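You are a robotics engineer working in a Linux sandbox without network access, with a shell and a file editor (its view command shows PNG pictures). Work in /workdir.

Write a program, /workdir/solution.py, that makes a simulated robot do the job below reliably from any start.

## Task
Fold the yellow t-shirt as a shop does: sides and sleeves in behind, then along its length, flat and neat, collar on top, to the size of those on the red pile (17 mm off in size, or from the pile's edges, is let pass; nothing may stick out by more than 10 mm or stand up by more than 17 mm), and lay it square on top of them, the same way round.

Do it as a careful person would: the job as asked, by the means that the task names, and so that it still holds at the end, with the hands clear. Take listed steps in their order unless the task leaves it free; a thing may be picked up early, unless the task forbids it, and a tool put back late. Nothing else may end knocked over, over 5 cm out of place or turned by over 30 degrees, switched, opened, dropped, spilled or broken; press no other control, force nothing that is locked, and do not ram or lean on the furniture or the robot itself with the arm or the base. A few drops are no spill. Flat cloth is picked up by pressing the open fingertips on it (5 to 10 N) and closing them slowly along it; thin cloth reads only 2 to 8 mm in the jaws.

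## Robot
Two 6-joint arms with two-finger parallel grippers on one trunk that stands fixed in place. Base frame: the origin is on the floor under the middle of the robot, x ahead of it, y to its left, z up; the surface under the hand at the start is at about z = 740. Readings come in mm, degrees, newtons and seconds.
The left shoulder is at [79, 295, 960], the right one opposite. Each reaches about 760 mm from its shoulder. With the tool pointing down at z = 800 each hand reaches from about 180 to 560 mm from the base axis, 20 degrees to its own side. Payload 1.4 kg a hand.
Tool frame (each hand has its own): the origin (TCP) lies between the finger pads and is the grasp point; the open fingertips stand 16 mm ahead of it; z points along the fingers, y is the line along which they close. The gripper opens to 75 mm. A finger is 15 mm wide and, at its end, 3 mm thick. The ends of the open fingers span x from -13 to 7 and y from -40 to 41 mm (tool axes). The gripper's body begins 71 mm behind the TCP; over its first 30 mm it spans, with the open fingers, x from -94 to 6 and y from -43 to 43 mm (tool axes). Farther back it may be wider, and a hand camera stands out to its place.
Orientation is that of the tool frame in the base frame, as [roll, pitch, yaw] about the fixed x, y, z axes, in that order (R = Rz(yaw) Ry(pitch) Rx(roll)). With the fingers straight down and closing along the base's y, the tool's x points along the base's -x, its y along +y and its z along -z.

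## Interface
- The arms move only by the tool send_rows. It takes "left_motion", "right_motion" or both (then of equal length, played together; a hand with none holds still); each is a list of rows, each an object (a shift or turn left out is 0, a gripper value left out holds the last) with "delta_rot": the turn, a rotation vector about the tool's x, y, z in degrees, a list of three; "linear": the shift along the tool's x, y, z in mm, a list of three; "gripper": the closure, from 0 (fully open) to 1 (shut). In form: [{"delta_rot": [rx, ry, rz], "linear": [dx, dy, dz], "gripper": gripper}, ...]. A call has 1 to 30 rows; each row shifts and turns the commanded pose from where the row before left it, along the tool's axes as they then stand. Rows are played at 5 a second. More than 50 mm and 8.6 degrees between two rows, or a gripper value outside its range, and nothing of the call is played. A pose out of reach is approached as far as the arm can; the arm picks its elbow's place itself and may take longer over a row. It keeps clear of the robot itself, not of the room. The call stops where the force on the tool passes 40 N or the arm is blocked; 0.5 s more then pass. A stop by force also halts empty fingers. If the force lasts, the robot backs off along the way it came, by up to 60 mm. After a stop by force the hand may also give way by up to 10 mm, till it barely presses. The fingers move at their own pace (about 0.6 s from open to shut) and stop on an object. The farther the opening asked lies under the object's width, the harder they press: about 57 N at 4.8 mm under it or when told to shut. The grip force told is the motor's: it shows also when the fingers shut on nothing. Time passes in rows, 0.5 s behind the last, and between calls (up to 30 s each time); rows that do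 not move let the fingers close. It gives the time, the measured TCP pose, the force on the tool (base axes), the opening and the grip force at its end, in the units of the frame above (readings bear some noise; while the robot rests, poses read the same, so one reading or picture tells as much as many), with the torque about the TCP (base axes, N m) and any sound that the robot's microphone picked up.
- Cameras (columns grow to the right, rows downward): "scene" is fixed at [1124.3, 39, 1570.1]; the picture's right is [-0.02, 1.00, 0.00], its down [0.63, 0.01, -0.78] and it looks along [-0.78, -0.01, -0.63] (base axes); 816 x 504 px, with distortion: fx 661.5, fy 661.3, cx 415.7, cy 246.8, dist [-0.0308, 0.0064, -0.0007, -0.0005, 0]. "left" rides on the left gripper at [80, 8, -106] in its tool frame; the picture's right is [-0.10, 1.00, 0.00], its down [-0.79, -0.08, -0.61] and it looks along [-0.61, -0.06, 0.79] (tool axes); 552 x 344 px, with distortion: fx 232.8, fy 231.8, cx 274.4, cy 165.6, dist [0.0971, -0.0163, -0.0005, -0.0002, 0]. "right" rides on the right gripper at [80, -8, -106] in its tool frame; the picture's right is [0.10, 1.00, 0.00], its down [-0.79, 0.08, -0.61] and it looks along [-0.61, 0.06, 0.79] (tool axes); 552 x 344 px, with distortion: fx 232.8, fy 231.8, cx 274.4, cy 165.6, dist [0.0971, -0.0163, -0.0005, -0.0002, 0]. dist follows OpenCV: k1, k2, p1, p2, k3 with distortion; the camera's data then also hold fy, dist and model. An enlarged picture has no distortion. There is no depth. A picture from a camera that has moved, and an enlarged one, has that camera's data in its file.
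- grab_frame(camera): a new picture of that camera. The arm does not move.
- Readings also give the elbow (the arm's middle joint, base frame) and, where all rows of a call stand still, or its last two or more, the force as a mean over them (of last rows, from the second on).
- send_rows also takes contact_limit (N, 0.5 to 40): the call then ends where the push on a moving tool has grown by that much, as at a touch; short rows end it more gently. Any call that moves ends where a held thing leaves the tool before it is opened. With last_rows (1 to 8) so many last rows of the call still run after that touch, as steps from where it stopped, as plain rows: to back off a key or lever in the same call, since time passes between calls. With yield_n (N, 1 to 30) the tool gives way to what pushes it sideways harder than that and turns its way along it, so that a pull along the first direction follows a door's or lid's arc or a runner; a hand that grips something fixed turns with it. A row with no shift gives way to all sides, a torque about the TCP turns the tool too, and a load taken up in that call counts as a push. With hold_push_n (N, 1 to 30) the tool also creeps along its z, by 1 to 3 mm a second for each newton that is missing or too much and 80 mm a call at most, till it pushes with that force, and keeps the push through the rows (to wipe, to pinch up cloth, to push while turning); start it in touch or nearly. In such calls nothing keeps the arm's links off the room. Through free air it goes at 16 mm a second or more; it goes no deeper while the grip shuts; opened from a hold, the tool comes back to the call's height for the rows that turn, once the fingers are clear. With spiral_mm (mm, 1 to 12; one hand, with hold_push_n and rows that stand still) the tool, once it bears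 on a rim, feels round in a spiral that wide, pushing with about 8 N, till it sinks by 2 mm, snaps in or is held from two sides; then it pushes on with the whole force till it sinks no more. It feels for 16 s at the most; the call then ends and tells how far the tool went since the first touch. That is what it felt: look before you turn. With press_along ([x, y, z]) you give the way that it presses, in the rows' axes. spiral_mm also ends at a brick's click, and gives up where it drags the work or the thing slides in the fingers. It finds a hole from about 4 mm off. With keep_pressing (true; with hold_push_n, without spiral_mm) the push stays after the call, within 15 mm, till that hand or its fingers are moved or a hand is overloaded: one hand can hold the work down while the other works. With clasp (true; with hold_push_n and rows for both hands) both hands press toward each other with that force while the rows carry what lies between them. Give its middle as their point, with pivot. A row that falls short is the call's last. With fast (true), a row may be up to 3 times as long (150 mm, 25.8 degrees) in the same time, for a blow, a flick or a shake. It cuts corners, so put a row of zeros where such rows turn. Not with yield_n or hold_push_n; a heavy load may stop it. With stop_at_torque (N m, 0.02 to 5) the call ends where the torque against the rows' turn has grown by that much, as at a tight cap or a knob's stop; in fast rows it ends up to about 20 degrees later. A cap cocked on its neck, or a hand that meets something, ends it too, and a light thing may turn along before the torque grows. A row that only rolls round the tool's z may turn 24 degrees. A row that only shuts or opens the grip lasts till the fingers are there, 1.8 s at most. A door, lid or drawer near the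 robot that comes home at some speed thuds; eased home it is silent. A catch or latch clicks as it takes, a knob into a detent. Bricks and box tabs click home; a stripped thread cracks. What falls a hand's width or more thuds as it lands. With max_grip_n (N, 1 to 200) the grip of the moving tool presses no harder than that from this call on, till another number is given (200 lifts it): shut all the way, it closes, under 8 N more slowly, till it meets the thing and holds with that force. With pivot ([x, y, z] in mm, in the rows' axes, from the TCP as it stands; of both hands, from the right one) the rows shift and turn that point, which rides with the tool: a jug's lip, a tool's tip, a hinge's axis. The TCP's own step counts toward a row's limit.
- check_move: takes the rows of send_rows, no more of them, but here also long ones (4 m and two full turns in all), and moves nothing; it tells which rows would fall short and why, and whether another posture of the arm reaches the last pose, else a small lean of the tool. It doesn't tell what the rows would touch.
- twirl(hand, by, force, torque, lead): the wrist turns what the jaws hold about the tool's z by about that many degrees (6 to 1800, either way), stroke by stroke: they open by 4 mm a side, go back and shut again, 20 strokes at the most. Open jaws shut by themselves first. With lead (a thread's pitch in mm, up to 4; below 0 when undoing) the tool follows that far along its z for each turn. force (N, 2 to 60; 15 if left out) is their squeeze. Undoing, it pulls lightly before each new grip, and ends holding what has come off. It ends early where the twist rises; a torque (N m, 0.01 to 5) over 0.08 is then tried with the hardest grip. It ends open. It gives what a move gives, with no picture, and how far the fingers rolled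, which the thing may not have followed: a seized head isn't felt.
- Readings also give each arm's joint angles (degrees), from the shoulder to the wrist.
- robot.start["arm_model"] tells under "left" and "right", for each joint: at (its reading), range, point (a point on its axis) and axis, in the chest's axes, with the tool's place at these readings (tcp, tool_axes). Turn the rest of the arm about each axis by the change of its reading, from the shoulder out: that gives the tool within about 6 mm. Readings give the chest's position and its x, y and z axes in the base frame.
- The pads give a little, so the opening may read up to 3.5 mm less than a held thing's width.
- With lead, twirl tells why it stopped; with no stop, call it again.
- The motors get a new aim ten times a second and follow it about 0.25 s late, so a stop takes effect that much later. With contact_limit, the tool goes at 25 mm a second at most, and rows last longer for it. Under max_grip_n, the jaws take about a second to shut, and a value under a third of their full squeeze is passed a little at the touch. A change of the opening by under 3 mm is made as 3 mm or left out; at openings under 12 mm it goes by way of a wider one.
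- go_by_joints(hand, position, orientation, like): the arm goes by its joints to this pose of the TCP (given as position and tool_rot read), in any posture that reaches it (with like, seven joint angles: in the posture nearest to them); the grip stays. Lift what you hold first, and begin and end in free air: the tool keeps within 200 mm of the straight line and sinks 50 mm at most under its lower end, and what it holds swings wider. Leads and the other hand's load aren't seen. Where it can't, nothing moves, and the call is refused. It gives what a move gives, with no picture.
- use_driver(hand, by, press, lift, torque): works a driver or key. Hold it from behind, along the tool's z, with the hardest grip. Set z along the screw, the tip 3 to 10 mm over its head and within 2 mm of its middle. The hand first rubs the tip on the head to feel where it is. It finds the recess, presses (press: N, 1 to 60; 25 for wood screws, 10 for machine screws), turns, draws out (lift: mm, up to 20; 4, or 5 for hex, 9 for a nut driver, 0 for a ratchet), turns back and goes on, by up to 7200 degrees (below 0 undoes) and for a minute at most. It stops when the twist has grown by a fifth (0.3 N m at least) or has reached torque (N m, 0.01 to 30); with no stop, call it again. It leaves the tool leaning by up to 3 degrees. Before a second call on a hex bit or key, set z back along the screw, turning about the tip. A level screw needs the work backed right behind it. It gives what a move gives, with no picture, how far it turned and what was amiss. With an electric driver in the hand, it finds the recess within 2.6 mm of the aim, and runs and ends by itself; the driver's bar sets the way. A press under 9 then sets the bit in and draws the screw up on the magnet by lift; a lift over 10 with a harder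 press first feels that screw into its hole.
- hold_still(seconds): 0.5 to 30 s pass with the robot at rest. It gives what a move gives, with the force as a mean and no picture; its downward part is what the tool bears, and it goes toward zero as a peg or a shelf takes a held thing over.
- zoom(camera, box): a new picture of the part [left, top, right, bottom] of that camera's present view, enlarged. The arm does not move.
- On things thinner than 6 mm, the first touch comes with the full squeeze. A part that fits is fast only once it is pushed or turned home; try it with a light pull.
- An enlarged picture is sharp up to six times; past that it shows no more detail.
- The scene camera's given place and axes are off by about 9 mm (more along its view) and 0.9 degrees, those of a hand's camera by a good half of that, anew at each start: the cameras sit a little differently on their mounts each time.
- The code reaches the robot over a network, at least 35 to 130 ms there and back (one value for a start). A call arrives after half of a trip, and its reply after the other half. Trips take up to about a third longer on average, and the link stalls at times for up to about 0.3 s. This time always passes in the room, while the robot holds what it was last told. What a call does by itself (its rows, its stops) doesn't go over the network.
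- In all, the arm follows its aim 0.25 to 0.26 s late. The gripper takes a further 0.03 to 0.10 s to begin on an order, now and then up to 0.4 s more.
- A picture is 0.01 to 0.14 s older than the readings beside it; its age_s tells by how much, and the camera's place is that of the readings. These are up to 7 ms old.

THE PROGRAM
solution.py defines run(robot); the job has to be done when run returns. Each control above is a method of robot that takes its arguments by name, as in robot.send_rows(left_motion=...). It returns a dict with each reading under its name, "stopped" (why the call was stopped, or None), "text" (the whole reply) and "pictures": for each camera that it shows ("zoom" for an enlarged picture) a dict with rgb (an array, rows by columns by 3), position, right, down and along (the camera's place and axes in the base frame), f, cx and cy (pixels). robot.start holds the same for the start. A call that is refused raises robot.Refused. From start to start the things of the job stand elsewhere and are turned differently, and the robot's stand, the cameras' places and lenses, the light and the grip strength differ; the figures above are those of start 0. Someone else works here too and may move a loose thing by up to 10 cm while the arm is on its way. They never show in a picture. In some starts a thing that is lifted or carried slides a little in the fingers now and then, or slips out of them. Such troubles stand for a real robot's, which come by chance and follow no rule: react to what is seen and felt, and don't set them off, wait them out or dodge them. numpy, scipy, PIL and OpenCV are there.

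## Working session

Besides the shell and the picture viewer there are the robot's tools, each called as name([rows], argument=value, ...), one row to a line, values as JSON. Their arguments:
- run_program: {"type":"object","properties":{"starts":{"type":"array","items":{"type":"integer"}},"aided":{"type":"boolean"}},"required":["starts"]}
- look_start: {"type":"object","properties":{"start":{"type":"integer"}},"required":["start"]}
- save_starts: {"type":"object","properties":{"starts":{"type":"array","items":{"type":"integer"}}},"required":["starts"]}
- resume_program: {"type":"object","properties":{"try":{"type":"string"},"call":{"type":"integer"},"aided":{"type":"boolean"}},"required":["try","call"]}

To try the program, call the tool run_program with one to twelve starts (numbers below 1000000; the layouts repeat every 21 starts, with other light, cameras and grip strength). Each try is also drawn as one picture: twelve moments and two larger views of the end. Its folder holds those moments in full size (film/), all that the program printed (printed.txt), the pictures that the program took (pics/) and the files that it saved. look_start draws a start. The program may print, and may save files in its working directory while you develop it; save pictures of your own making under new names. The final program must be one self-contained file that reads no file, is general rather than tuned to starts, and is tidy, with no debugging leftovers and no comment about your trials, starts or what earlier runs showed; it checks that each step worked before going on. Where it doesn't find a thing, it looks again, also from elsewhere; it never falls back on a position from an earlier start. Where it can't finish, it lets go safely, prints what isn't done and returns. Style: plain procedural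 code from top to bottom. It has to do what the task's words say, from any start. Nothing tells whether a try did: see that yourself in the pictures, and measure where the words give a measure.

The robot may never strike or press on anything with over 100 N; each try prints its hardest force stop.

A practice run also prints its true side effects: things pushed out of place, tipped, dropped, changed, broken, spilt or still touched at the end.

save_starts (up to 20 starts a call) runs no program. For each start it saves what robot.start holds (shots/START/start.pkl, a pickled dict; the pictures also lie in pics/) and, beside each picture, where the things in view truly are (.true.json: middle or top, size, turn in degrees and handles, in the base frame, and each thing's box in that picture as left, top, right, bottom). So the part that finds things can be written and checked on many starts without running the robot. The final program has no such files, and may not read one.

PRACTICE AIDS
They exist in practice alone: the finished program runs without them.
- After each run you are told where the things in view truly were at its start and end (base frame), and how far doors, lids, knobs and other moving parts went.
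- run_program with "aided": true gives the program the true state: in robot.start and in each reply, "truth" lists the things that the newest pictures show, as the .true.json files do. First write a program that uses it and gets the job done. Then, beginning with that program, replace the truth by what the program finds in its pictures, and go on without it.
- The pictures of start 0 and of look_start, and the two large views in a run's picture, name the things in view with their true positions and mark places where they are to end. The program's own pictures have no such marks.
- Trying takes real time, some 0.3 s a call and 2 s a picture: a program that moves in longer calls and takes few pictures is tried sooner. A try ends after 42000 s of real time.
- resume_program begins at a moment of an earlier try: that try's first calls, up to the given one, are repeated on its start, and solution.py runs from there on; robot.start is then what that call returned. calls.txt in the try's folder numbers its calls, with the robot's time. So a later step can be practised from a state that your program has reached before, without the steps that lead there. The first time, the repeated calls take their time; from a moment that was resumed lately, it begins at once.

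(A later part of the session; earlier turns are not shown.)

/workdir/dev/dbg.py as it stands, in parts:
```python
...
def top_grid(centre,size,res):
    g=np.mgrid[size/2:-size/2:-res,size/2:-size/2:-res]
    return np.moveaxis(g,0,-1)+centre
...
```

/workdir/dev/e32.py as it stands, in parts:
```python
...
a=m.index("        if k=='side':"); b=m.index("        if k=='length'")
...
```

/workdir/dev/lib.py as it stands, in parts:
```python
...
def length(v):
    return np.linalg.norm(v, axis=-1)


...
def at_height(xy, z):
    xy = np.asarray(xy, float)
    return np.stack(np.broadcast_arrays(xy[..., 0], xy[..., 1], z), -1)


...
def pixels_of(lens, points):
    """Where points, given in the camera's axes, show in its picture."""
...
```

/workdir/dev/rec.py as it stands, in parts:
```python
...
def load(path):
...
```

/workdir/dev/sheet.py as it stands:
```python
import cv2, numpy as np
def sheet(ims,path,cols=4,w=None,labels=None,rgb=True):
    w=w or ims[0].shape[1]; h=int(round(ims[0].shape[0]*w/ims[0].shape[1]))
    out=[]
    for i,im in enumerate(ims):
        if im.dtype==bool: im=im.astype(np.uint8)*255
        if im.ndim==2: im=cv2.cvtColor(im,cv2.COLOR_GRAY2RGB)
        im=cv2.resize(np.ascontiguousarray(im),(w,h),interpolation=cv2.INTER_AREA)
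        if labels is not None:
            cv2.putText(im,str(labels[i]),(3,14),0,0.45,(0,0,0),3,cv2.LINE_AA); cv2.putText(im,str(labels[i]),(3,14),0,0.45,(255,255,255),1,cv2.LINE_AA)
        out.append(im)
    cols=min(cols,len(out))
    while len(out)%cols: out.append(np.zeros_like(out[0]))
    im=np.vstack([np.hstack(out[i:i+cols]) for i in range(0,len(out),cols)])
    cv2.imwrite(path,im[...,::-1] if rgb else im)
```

run_program(starts=[765147,251662,612554,647116,258694,799823,175757,227012,831474,808954,164377,87051], aided=false)

```text
start 765147: the program ran to its end; ended at 415 s after 257 calls; force stops 0; side effects: none; picture: runs/035_start765147/film.png
truly, at the start (base frame, mm): yellow t-shirt middle [482.0, -128.0, 772.0], its own corners (two of the hem, then the upper outer ends) [[419.0, -145.0, 741.0], [457.0, -141.0, 741.0], [537.0, -208.0, 741.0], [408.0, -70.0, 741.0]], the middle of its top edge [578.0, -111.0, 741.0], 23% lying open; folded red t-shirt middle [466.0, -403.0, 771.0], turned -81.0 degrees; folded red t-shirt middle [466.0, -394.0, 750.0], turned -84.0 degrees
truly, at the end (base frame, mm): yellow t-shirt middle [444.0, -404.0, 794.0], its own corners (two of the hem, then the upper outer ends) [[540.0, -389.0, 795.0], [542.0, -429.0, 794.0], [444.0, -395.0, 798.0], [403.0, -398.0, 787.0]], the middle of its top edge [557.0, -387.0, 789.0], 27% lying open; folded red t-shirt middle [466.0, -403.0, 771.0], turned -81.0 degrees; folded red t-shirt middle [466.0, -394.0, 750.0], turned -84.0 degrees
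The shirt is folded and lies on the pile.

start 251662: the program ran to its end; ended at 1420 s after 784 calls; force stops 0; side effects: none; picture: runs/035_start251662/film.png
truly, at the start (base frame, mm): yellow t-shirt middle [371.0, -346.0, 773.0], its own corners (two of the hem, then the upper outer ends) [[353.0, -284.0, 741.0], [357.0, -322.0, 741.0], [292.0, -403.0, 741.0], [427.0, -271.0, 741.0]], the middle of its top edge [390.0, -442.0, 741.0], 22% lying open; folded red t-shirt middle [209.0, -594.0, 771.0], turned -157.0 degrees; folded red t-shirt middle [214.0, -587.0, 750.0], turned -160.0 degrees
truly, at the end (base frame, mm): yellow t-shirt middle [499.0, -219.0, 744.0], its own corners (two of the hem, then the upper outer ends) [[586.0, 38.0, 753.0], [764.0, -198.0, 744.0], [531.0, -452.0, 742.0], [294.0, -144.0, 741.0]], the middle of its top edge [348.0, -335.0, 742.0], 94% lying open; folded red t-shirt middle [209.0, -594.0, 771.0], turned -157.0 degrees; folded red t-shirt middle [214.0, -587.0, 750.0], turned -160.0 degrees
Not done: the shirt is not spread out

start 612554: the program ran to its end; ended at 698 s after 414 calls; force stops 1, the hardest at 40 N; side effects: none; picture: runs/035_start612554/film.png
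truly, at the start (base frame, mm): yellow t-shirt middle [461.0, -253.0, 773.0], its own corners (two of the hem, then the upper outer ends) [[401.0, -231.0, 741.0], [434.0, -250.0, 741.0], [460.0, -350.0, 741.0], [434.0, -163.0, 741.0]], the middle of its top edge [550.0, -294.0, 741.0], 22% lying open; folded red t-shirt middle [522.0, -508.0, 771.0], turned -80.0 degrees; folded red t-shirt middle [521.0, -499.0, 750.0], turned -82.0 degrees
truly, at the end (base frame, mm): yellow t-shirt middle [516.0, -517.0, 794.0], its own corners (two of the hem, then the upper outer ends) [[599.0, -470.0, 793.0], [594.0, -533.0, 789.0], [510.0, -603.0, 793.0], [532.0, -509.0, 787.0]], the middle of its top edge [626.0, -496.0, 783.0], 27% lying open
The shirt is folded and lies on the pile.

start 647116: the program ran to its end; ended at 1166 s after 680 calls; force stops 0; side effects: none; picture: runs/035_start647116/film.png
truly, at the start (base frame, mm): yellow t-shirt middle [508.0, -76.0, 773.0], its own corners (two of the hem, then the upper outer ends) [[446.0, -58.0, 741.0], [480.0, -75.0, 741.0], [513.0, -173.0, 741.0], [475.0, 11.0, 741.0]], the middle of its top edge [599.0, -112.0, 741.0], 22% lying open; folded red t-shirt middle [493.0, -376.0, 771.0], turned -109.0 degrees; folded red t-shirt middle [491.0, -370.0, 750.0], turned -112.0 degrees
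truly, at the end (base frame, mm): yellow t-shirt middle [475.0, -364.0, 795.0], its own corners (two of the hem, then the upper outer ends) [[569.0, -349.0, 790.0], [538.0, -405.0, 793.0], [476.0, -361.0, 787.0], [487.0, -382.0, 812.0]], the middle of its top edge [577.0, -411.0, 784.0], 28% lying open; folded red t-shirt middle [493.0, -376.0, 771.0], turned -109.0 degrees
Not done: the shirt is not folded to the pile's size

start 258694: the program ran to its end; ended at 1471 s after 783 calls; force stops 0; side effects: none; picture: runs/035_start258694/film.png
truly, at the start (base frame, mm): yellow t-shirt middle [333.0, 381.0, 772.0], its own corners (two of the hem, then the upper outer ends) [[305.0, 323.0, 741.0], [327.0, 354.0, 741.0], [429.0, 371.0, 741.0], [241.0, 363.0, 741.0]], the middle of its top edge [382.0, 466.0, 741.0], 22% lying open; folded red t-shirt middle [543.0, 71.0, 771.0], turned -56.0 degrees; folded red t-shirt middle [542.0, 69.0, 750.0], turned -59.0 degrees
truly, at the end (base frame, mm): yellow t-shirt middle [268.0, 372.0, 753.0], its own corners (two of the hem, then the upper outer ends) [[372.0, 444.0, 747.0], [238.0, 634.0, 757.0], [428.0, 435.0, 746.0], [254.0, 216.0, 797.0]], the middle of its top edge [280.0, 260.0, 742.0], 39% lying open
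Not done: the shirt is not spread out

start 799823: the program ran to its end; ended at 1313 s after 745 calls; force stops 0; side effects: none; picture: runs/035_start799823/film.png
truly, at the start (base frame, mm): yellow t-shirt middle [367.0, 345.0, 773.0], its own corners (two of the hem, then the upper outer ends) [[334.0, 290.0, 741.0], [359.0, 319.0, 741.0], [462.0, 326.0, 741.0], [274.0, 336.0, 741.0]], the middle of its top edge [425.0, 424.0, 741.0], 22% lying open; folded red t-shirt middle [646.0, 93.0, 771.0], turned -30.0 degrees; folded red t-shirt middle [639.0, 99.0, 750.0], turned -33.0 degrees
truly, at the end (base frame, mm): yellow t-shirt middle [634.0, 85.0, 794.0], its own corners (two of the hem, then the upper outer ends) [[666.0, 180.0, 788.0], [717.0, 151.0, 788.0], [589.0, 61.0, 793.0], [654.0, 71.0, 798.0]], the middle of its top edge [688.0, 186.0, 785.0], 27% lying open
The shirt is folded and lies on the pile.

start 175757: the program ran to its end; ended at 893 s after 521 calls; force stops 0; side effects: none; picture: runs/035_start175757/film.png
truly, at the start (base frame, mm): yellow t-shirt middle [484.0, 98.0, 772.0], its own corners (two of the hem, then the upper outer ends) [[419.0, 100.0, 741.0], [456.0, 92.0, 741.0], [513.0, 5.0, 741.0], [430.0, 174.0, 741.0]], the middle of its top edge [581.0, 86.0, 741.0], 22% lying open; folded red t-shirt middle [506.0, -257.0, 771.0], turned -71.0 degrees; folded red t-shirt middle [504.0, -252.0, 750.0], turned -73.0 degrees
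truly, at the end (base frame, mm): yellow t-shirt middle [484.0, -258.0, 793.0], its own corners (two of the hem, then the upper outer ends) [[556.0, -216.0, 791.0], [568.0, -241.0, 791.0], [497.0, -201.0, 800.0], [446.0, -209.0, 792.0]], the middle of its top edge [595.0, -244.0, 783.0], 28% lying open
The shirt is folded and lies on the pile.

start 227012: the program ran to its end; ended at 380 s after 243 calls; force stops 0; side effects: none; picture: runs/035_start227012/film.png
truly, at the start (base frame, mm): yellow t-shirt middle [394.0, 143.0, 772.0], its own corners (two of the hem, then the upper outer ends) [[329.0, 145.0, 741.0], [366.0, 137.0, 741.0], [422.0, 50.0, 741.0], [341.0, 220.0, 741.0]], the middle of its top edge [491.0, 130.0, 741.0], 22% lying open; folded red t-shirt middle [426.0, -261.0, 771.0], turned -92.0 degrees; folded red t-shirt middle [425.0, -260.0, 750.0], turned -95.0 degrees
truly, at the end (base frame, mm): yellow t-shirt middle [417.0, -262.0, 795.0], its own corners (two of the hem, then the upper outer ends) [[492.0, -260.0, 791.0], [508.0, -289.0, 785.0], [426.0, -237.0, 794.0], [427.0, -294.0, 796.0]], the middle of its top edge [518.0, -255.0, 783.0], 25% lying open; folded red t-shirt middle [426.0, -261.0, 771.0], turned -92.0 degrees
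The shirt is folded and lies on the pile.

start 831474: the program ran to its end; ended at 453 s after 276 calls; force stops 0; side effects: none; picture: runs/035_start831474/film.png
truly, at the start (base frame, mm): yellow t-shirt middle [426.0, 78.0, 773.0], its own corners (two of the hem, then the upper outer ends) [[365.0, 58.0, 741.0], [403.0, 64.0, 741.0], [486.0, 2.0, 741.0], [349.0, 131.0, 741.0]], the middle of its top edge [521.0, 102.0, 741.0], 22% lying open; folded red t-shirt middle [627.0, -184.0, 771.0], turned -46.0 degrees; folded red t-shirt middle [625.0, -184.0, 750.0], turned -48.0 degrees
truly, at the end (base frame, mm): yellow t-shirt middle [617.0, -197.0, 794.0], its own corners (two of the hem, then the upper outer ends) [[650.0, -115.0, 791.0], [709.0, -203.0, 793.0], [658.0, -186.0, 786.0], [569.0, -173.0, 795.0]], the middle of its top edge [698.0, -117.0, 783.0], 27% lying open
The shirt is folded and lies on the pile.

start 808954: the program ran to its end; ended at 113 s after 88 calls; force stops 0; side effects: child tee on the floor; picture: runs/035_start808954/film.png
truly, at the start (base frame, mm): yellow t-shirt middle [377.0, -372.0, 773.0], its own corners (two of the hem, then the upper outer ends) [[355.0, -311.0, 741.0], [362.0, -349.0, 741.0], [303.0, -434.0, 741.0], [428.0, -293.0, 741.0]], the middle of its top edge [403.0, -466.0, 741.0], 22% lying open; folded red t-shirt middle [116.0, -514.0, 771.0], turned -146.0 degrees; folded red t-shirt middle [114.0, -513.0, 750.0], turned -149.0 degrees
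truly, at the end (base frame, mm): yellow t-shirt middle [483.0, 149.0, 27.0], its own corners (two of the hem, then the upper outer ends) [[438.0, 173.0, 7.0], [511.0, 106.0, 9.0], [380.0, 113.0, 13.0], [570.0, 167.0, 6.0]], the middle of its top edge [487.0, 65.0, 28.0], 24% lying open; folded red t-shirt middle [116.0, -514.0, 771.0], turned -146.0 degrees; folded red t-shirt middle [114.0, -513.0, 750.0], turned -149.0 degrees
Not done: the yellow shirt was not found

start 164377: the program ran to its end; ended at 1039 s after 631 calls; force stops 0; side effects: none; picture: runs/035_start164377/film.png
truly, at the start (base frame, mm): yellow t-shirt middle [513.0, -39.0, 772.0], its own corners (two of the hem, then the upper outer ends) [[456.0, -8.0, 741.0], [486.0, -32.0, 741.0], [498.0, -134.0, 741.0], [499.0, 54.0, 741.0]], the middle of its top edge [594.0, -93.0, 741.0], 22% lying open; folded red t-shirt middle [399.0, -309.0, 771.0], turned -76.0 degrees; folded red t-shirt middle [397.0, -300.0, 750.0], turned -78.0 degrees
truly, at the end (base frame, mm): yellow t-shirt middle [389.0, -305.0, 794.0], its own corners (two of the hem, then the upper outer ends) [[454.0, -267.0, 790.0], [467.0, -293.0, 802.0], [386.0, -299.0, 796.0], [419.0, -280.0, 800.0]], the middle of its top edge [492.0, -277.0, 783.0], 28% lying open; folded red t-shirt middle [398.0, -309.0, 771.0], turned -76.0 degrees; folded red t-shirt middle [397.0, -300.0, 750.0], turned -78.0 degrees
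The shirt is folded and lies on the pile.

start 87051: the program ran to its end; ended at 1042 s after 610 calls; force stops 0; side effects: none; picture: runs/035_start87051/film.png
truly, at the start (base frame, mm): yellow t-shirt middle [535.0, 56.0, 772.0], its own corners (two of the hem, then the upper outer ends) [[471.0, 49.0, 741.0], [509.0, 47.0, 741.0], [577.0, -31.0, 741.0], [470.0, 125.0, 741.0]], the middle of its top edge [632.0, 59.0, 741.0], 22% lying open; folded red t-shirt middle [405.0, -262.0, 771.0], turned -87.0 degrees; folded red t-shirt middle [405.0, -258.0, 750.0], turned -90.0 degrees
truly, at the end (base frame, mm): yellow t-shirt middle [391.0, -262.0, 794.0], its own corners (two of the hem, then the upper outer ends) [[459.0, -228.0, 792.0], [447.0, -266.0, 793.0], [396.0, -336.0, 792.0], [417.0, -255.0, 786.0]], the middle of its top edge [511.0, -257.0, 783.0], 29% lying open; folded red t-shirt middle [405.0, -262.0, 771.0], turned -87.0 degrees
The shirt is folded and lies on the pile.
```

```bash
cd /workdir/runs; for r in 035_*; do echo $r $(ls $r/pics | wc -l) $(tail -1 $r/printed.txt); done; ls 035_start765147 035_start765147/film; ls 035_start765147/pics | tail -5
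```

```text
035_start164377 620 The shirt is folded and lies on the pile.
035_start175757 538 The shirt is folded and lies on the pile.
035_start227012 254 The shirt is folded and lies on the pile.
035_start251662 832 Not done: the shirt is not spread out
035_start258694 796 Not done: the shirt is not spread out
035_start612554 430 The shirt is folded and lies on the pile.
035_start647116 714 Not done: the shirt is not folded to the pile's size
035_start765147 262 The shirt is folded and lies on the pile.
035_start799823 766 The shirt is folded and lies on the pile.
035_start808954 110 Not done: the yellow shirt was not found
035_start831474 288 The shirt is folded and lies on the pile.
035_start87051 606 The shirt is folded and lies on the pile.
035_start765147:
calls.txt
film
film.png
pics
printed.txt
solution.py

035_start765147/film:
00_0s.png
01_25s.png
02_59s.png
03_82s.png
04_105s.png
05_126s.png
06_183s.png
07_221s.png
08_268s.png
09_299s.png
10_378s.png
11_415s.png
283_right.png
285_right.json
285_right.png
286_zoom.json
286_zoom.png
```

View /workdir/runs/035_start808954/film.png

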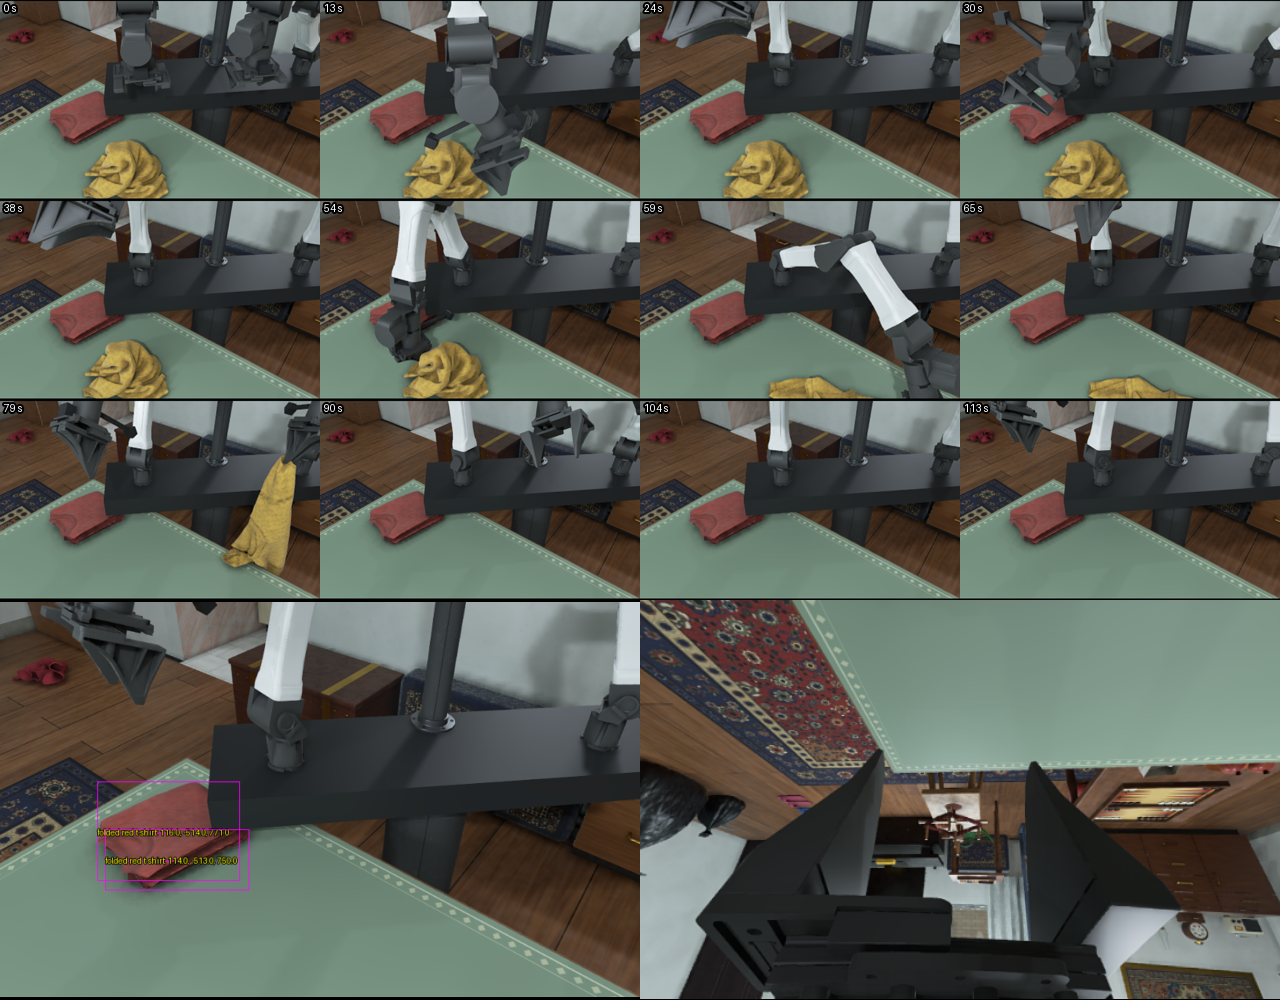

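```bash
cd /workdir/runs; sed -n 60,88p 035_start808954/calls.txt | cut -c1-260; cd /workdir/dev; cat t_v.py; ./py - <<'E'
from PIL import Image,ImageDraw
S=[765147,612554,799823,175757,227012,831474,164377,87051,647116]
import glob,json
W=Image.new('RGB',(640*3,400*3))
for i,s in enumerate(S):
    im=Image.open(f'/workdir/runs/035_start{s}/film.png').crop((0,600,640,1000)); ImageDraw.Draw(im).text((5,5),str(s),fill='white'); W.paste(im,(640*(i%3),400*(i//3)))
W.save('/workdir/view/a.png')
E
```

```text
60 67.9 s grab_frame
61 68.0 s grab_frame
62 73.6 s send_rows
63 76.4 s send_rows
64 79.4 s send_rows
65 80.2 s go_by_joints
66 81.0 s go_by_joints
67 84.4 s send_rows
68 86.6 s send_rows
69 89.8 s send_rows
70 89.9 s grab_frame
71 90.0 s grab_frame
72 90.2 s grab_frame
73 92.3 s send_rows
74 92.4 s grab_frame
75 92.5 s grab_frame
76 94.8 s send_rows
77 94.9 s grab_frame
78 95.0 s grab_frame
79 98.4 s send_rows
80 98.5 s grab_frame
81 98.6 s grab_frame
82 103.6 s send_rows
83 103.7 s grab_frame
84 103.8 s grab_frame
85 108.9 s send_rows
86 108.9 s grab_frame
87 109.0 s grab_frame
88 113.4 s send_rows
from dbg import *
import glob
ims=[];lab=[]
fs=sorted(glob.glob('/workdir/runs/%s/pics/*.png'%sys.argv[1]))[-int(sys.argv[2]):]
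for f in fs:
    im=cv2.imread(f)[...,::-1]
    m=(im[...,0].astype(int)-im[...,2]>60)&(im[...,1].astype(int)-im[...,2]>45)
    m=cv2.morphologyEx(m.astype('u1'),cv2.MORPH_OPEN,np.ones((5,5)))
    n,l,st,_=cv2.connectedComponentsWithStats(m)
    if n<2: continue
    x,y,w,h,_=st[1+st[1:,4].argmax()]; r=max(w,h)//2+15; c=(x+w//2,y+h//2)
    ims.append(cv2.resize(cv2.getRectSubPix(np.ascontiguousarray(im),(2*r,2*r),(float(c[0]),float(c[1]))),(420,420),interpolation=cv2.INTER_CUBIC)); lab.append(f[-14:])
sheet(ims,'/workdir/view/a.png',5,labels=lab)
```

View /workdir/view/a.png

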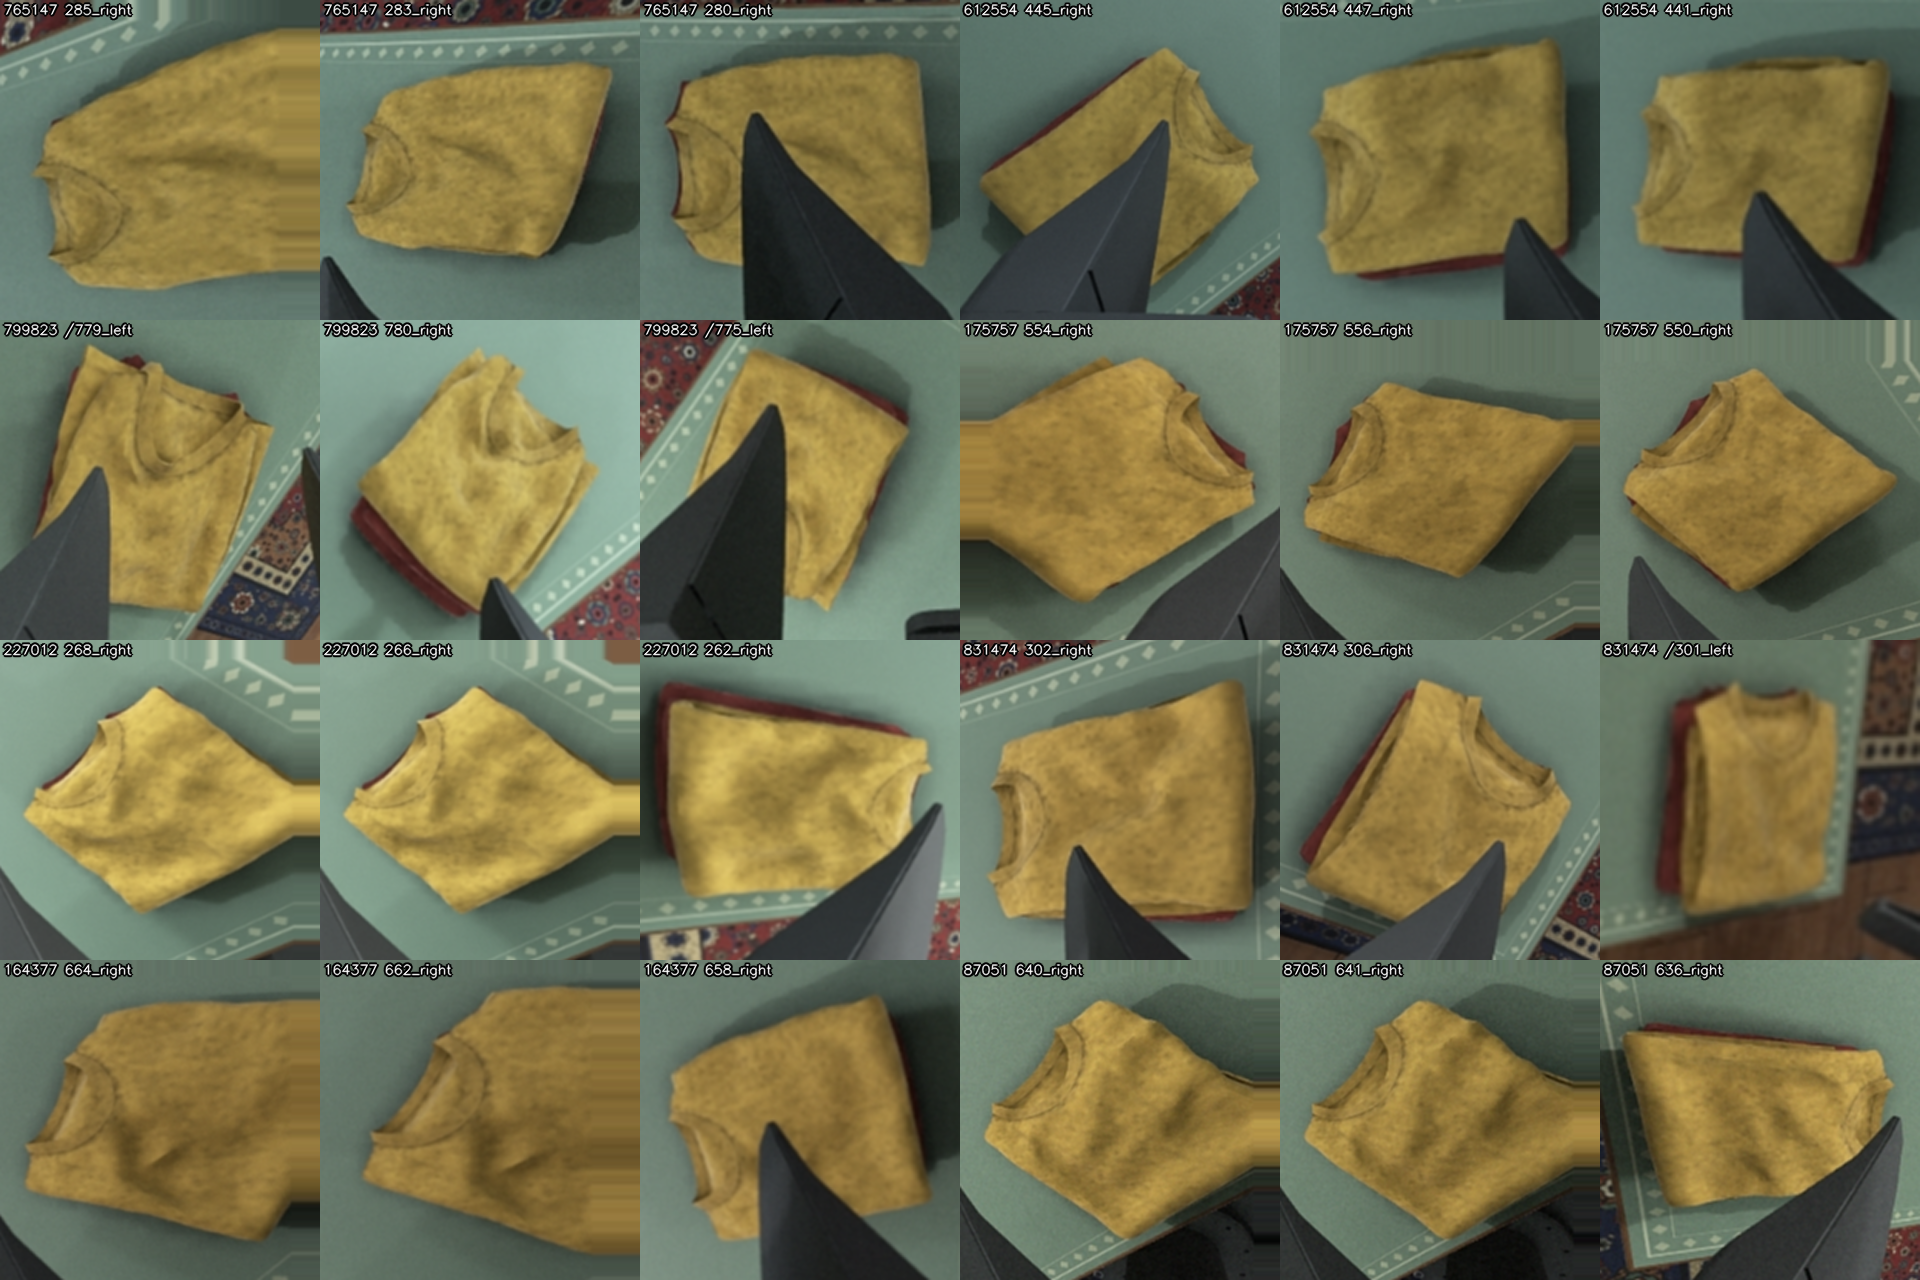

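```bash
cd /workdir/dev; cat > t_end.py <<'E'
from dbg import *
import glob,json,re
run=sys.argv[1]; ims=[];lab=[]
for s in sys.argv[2:]:
    fs=[f for f in sorted(glob.glob(f'/workdir/runs/{run}_start{s}/pics/*.png')) if 'scene' not in f and 'zoom' not in f][-5:]
    got=[]
    for f in fs:
        im=cv2.imread(f)[...,::-1]
        m=(im[...,0].astype(int)-im[...,2]>50)&(im[...,1].astype(int)-im[...,2]>38)
        m=cv2.morphologyEx(m.astype('u1'),cv2.MORPH_OPEN,np.ones((5,5)))
        n,l,st,_=cv2.connectedComponentsWithStats(m)
        if n<2: continue
        x,y,w,h,a=st[1+st[1:,4].argmax()]; r=max(w,h)//2+18; c=(x+w//2,y+h//2)
        got.append((a,cv2.resize(cv2.getRectSubPix(np.ascontiguousarray(im),(2*r,2*r),(float(c[0]),float(c[1]))),(320,320),interpolation=cv2.INTER_CUBIC),f[-13:-4]))
    for a,im,f in sorted(got,key=lambda g:-g[0])[:3]: ims.append(im); lab.append(s+' '+f)
sheet(ims,'/workdir/view/a.png',6,labels=lab)
E
./py t_end.py 035 765147 612554 799823 175757 227012 831474 164377 87051; cat ../runs/035_start765147/pics/285_right.json; ls ../runs/035_start765147/pics | tail -20
```

```text
{"position": [314.2, -474.5, 1331.2], "right": [-0.5032, 0.2176, -0.8363], "down": [-0.1515, 0.9305, 0.3333], "along": [0.8508, 0.2943, -0.4353], "f": 232.8, "cx": 274.4, "cy": 165.6, "fy": 231.8, "dist": [0.0971, -0.0163, -0.0005, -0.0002, 0], "model": "radial", "age_s": 0.101}266_right.json
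266_right.png
275_left.json
275_left.png
276_right.json
276_right.png
277_scene.json
277_scene.png
279_left.json
279_left.png
280_right.json
280_right.png
282_left.json
282_left.png
283_right.json
283_right.png
285_right.json
285_right.png
286_zoom.json
286_zoom.png
```

View /workdir/view/a.png

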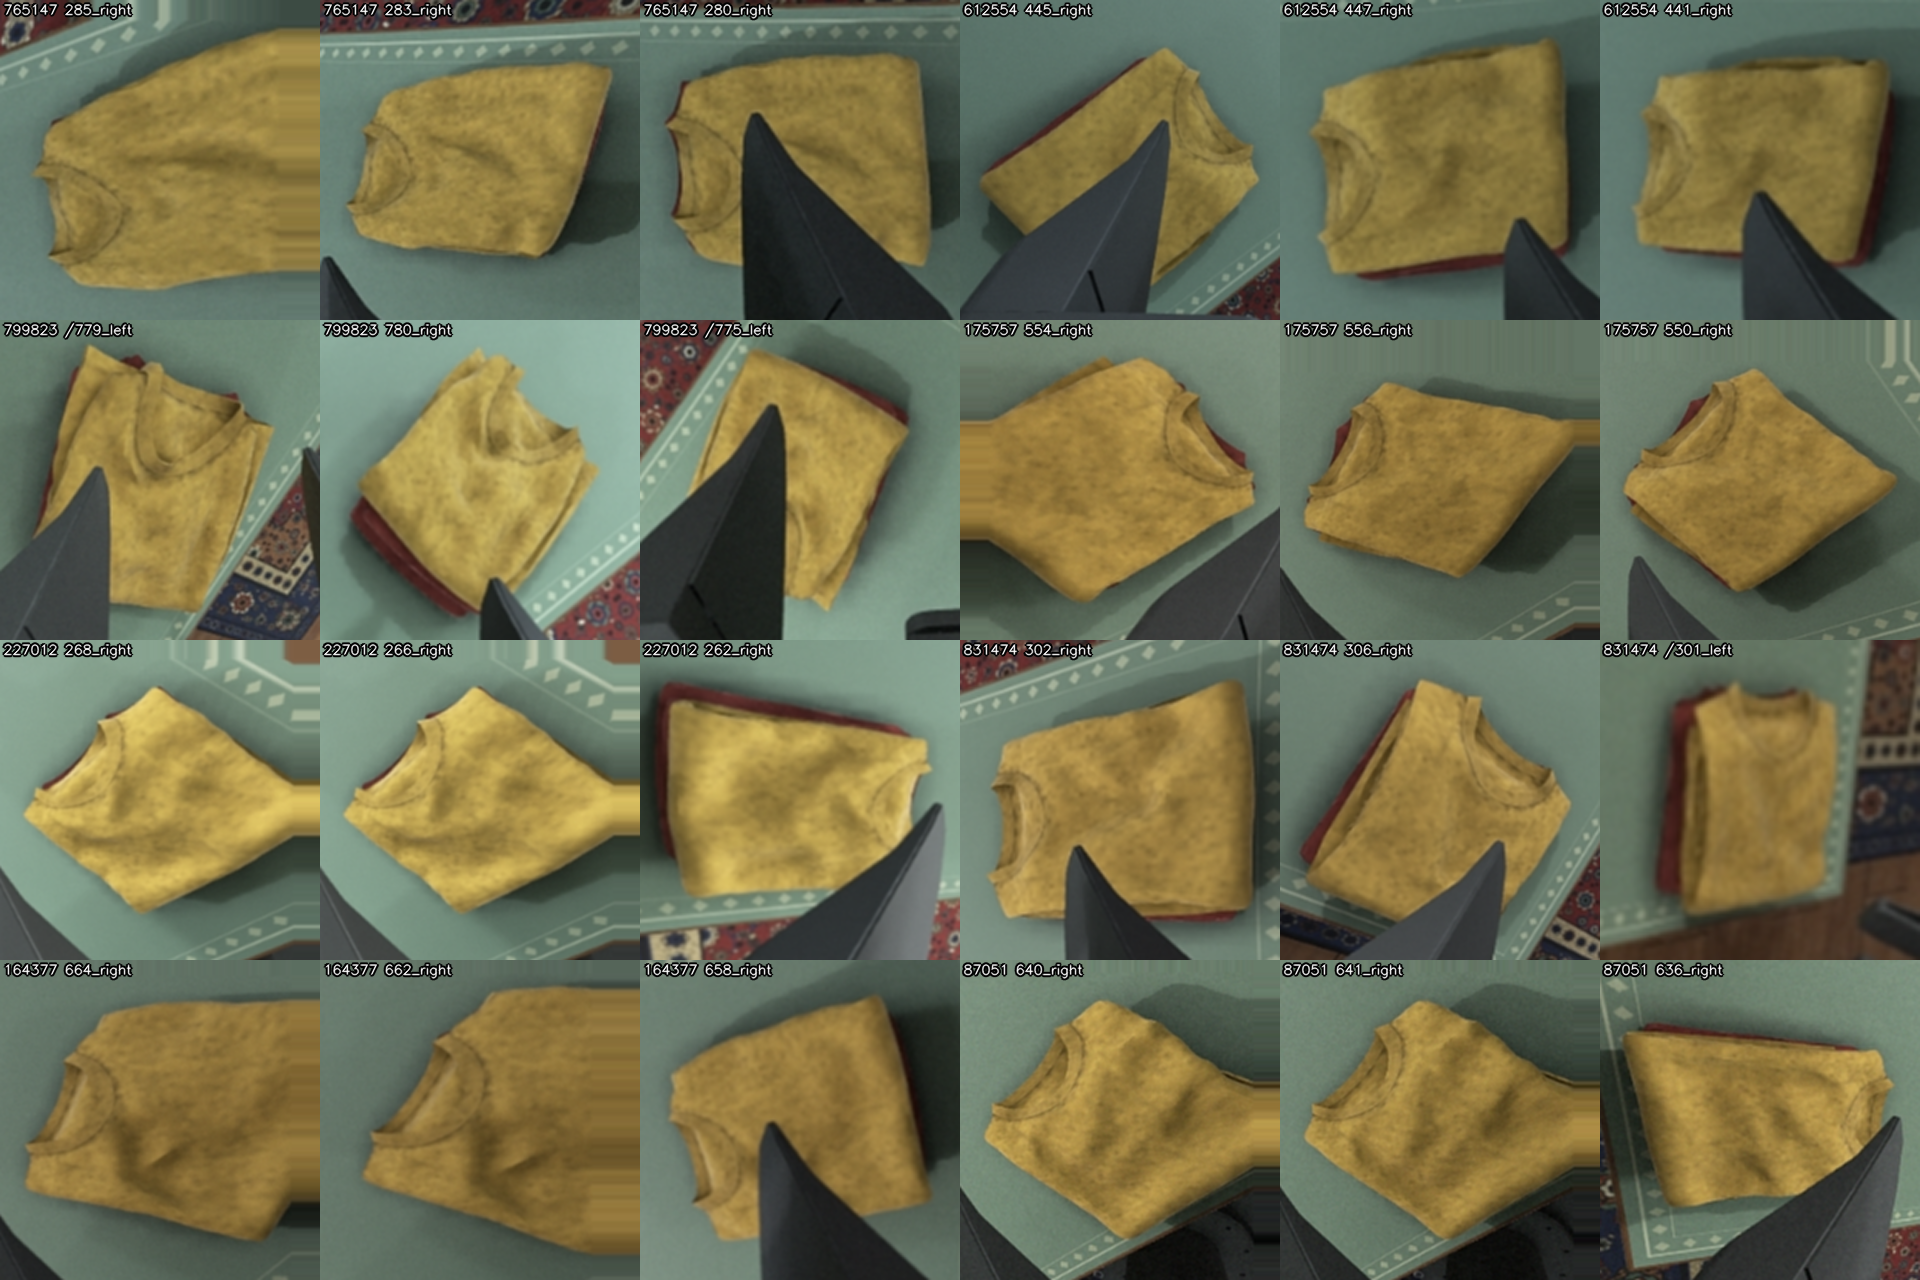

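```bash
cd /workdir/dev; cat > t_seq.py <<'E'
"""t_seq.py run start [cols]: a rough top view at each look, from the program's own pictures and their told poses"""
from dbg import *
import glob,json,os
run,s=sys.argv[1:3]; cols=int(sys.argv[3]) if len(sys.argv)>3 else 11
d=f'/workdir/runs/{run}_start{s}'; fs=sorted(glob.glob(d+'/pics/*.png'),key=lambda f:int(os.path.basename(f).split('_')[0]))
num=lambda f:int(os.path.basename(f).split('_')[0])
ims=[];lab=[]
def yellow(im): return (im[...,0].astype(int)-im[...,2]>50)&(im[...,1].astype(int)-im[...,2]>38)
for f in fs:
    if 'scene' not in f: continue
    G=[g for g in fs if -2<=num(g)-num(f)<=6 and 'zoom' not in g]; best=None
    P=at_height(top_grid(np.array([450.,0]),1700,8),745).astype('f4'); V=[]
    for g in G:
        J=json.load(open(g[:-3]+'json')); A=np.array([J['right'],J['down'],J['along']]).T; im=cv2.imread(g)[...,::-1]
        def warp(P):
            c=(P-J['position'])@A; px=pixels_of(J,c).astype('f4'); px[c[...,2]<=0]=-9
            return cv2.remap(im,px,None,cv2.INTER_LINEAR)
        m=cv2.morphologyEx(yellow(warp(P)).astype('u1'),cv2.MORPH_OPEN,np.ones((3,3))); n,l,st,_=cv2.connectedComponentsWithStats(m)
        if n<2: continue
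        k=1+st[1:,4].argmax(); c=P[l==k][:,:2].mean(0); steep=(J['position'][2]-745)/length(np.r_[c,745]-J['position'])
        if length(c-[400,0])>620: continue
        sc=min(st[k,4],2600)*steep**2
        if not best or sc>best[0]: best=(sc,warp(at_height(top_grid(c,720,4),745).astype('f4')))
    if best: ims.append(best[1]); lab.append(str(num(f)))
sheet(ims,f'/workdir/view/s{s}.png',cols,labels=lab)
E
for s in 251662 258694 647116; do ./py t_seq.py 035 $s; done; ls -la /workdir/view/s*.png
```

```text
-rw-r--r-- 1 agent agent 2311770 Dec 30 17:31 /workdir/view/s251662.png
-rw-r--r-- 1 agent agent 1921593 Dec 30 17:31 /workdir/view/s258694.png
-rw-r--r-- 1 agent agent 2002782 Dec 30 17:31 /workdir/view/s647116.png
-rw-r--r-- 1 agent agent 3107827 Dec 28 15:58 /workdir/view/starts0.png
-rw-r--r-- 1 agent agent 2956270 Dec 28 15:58 /workdir/view/starts1.png
```

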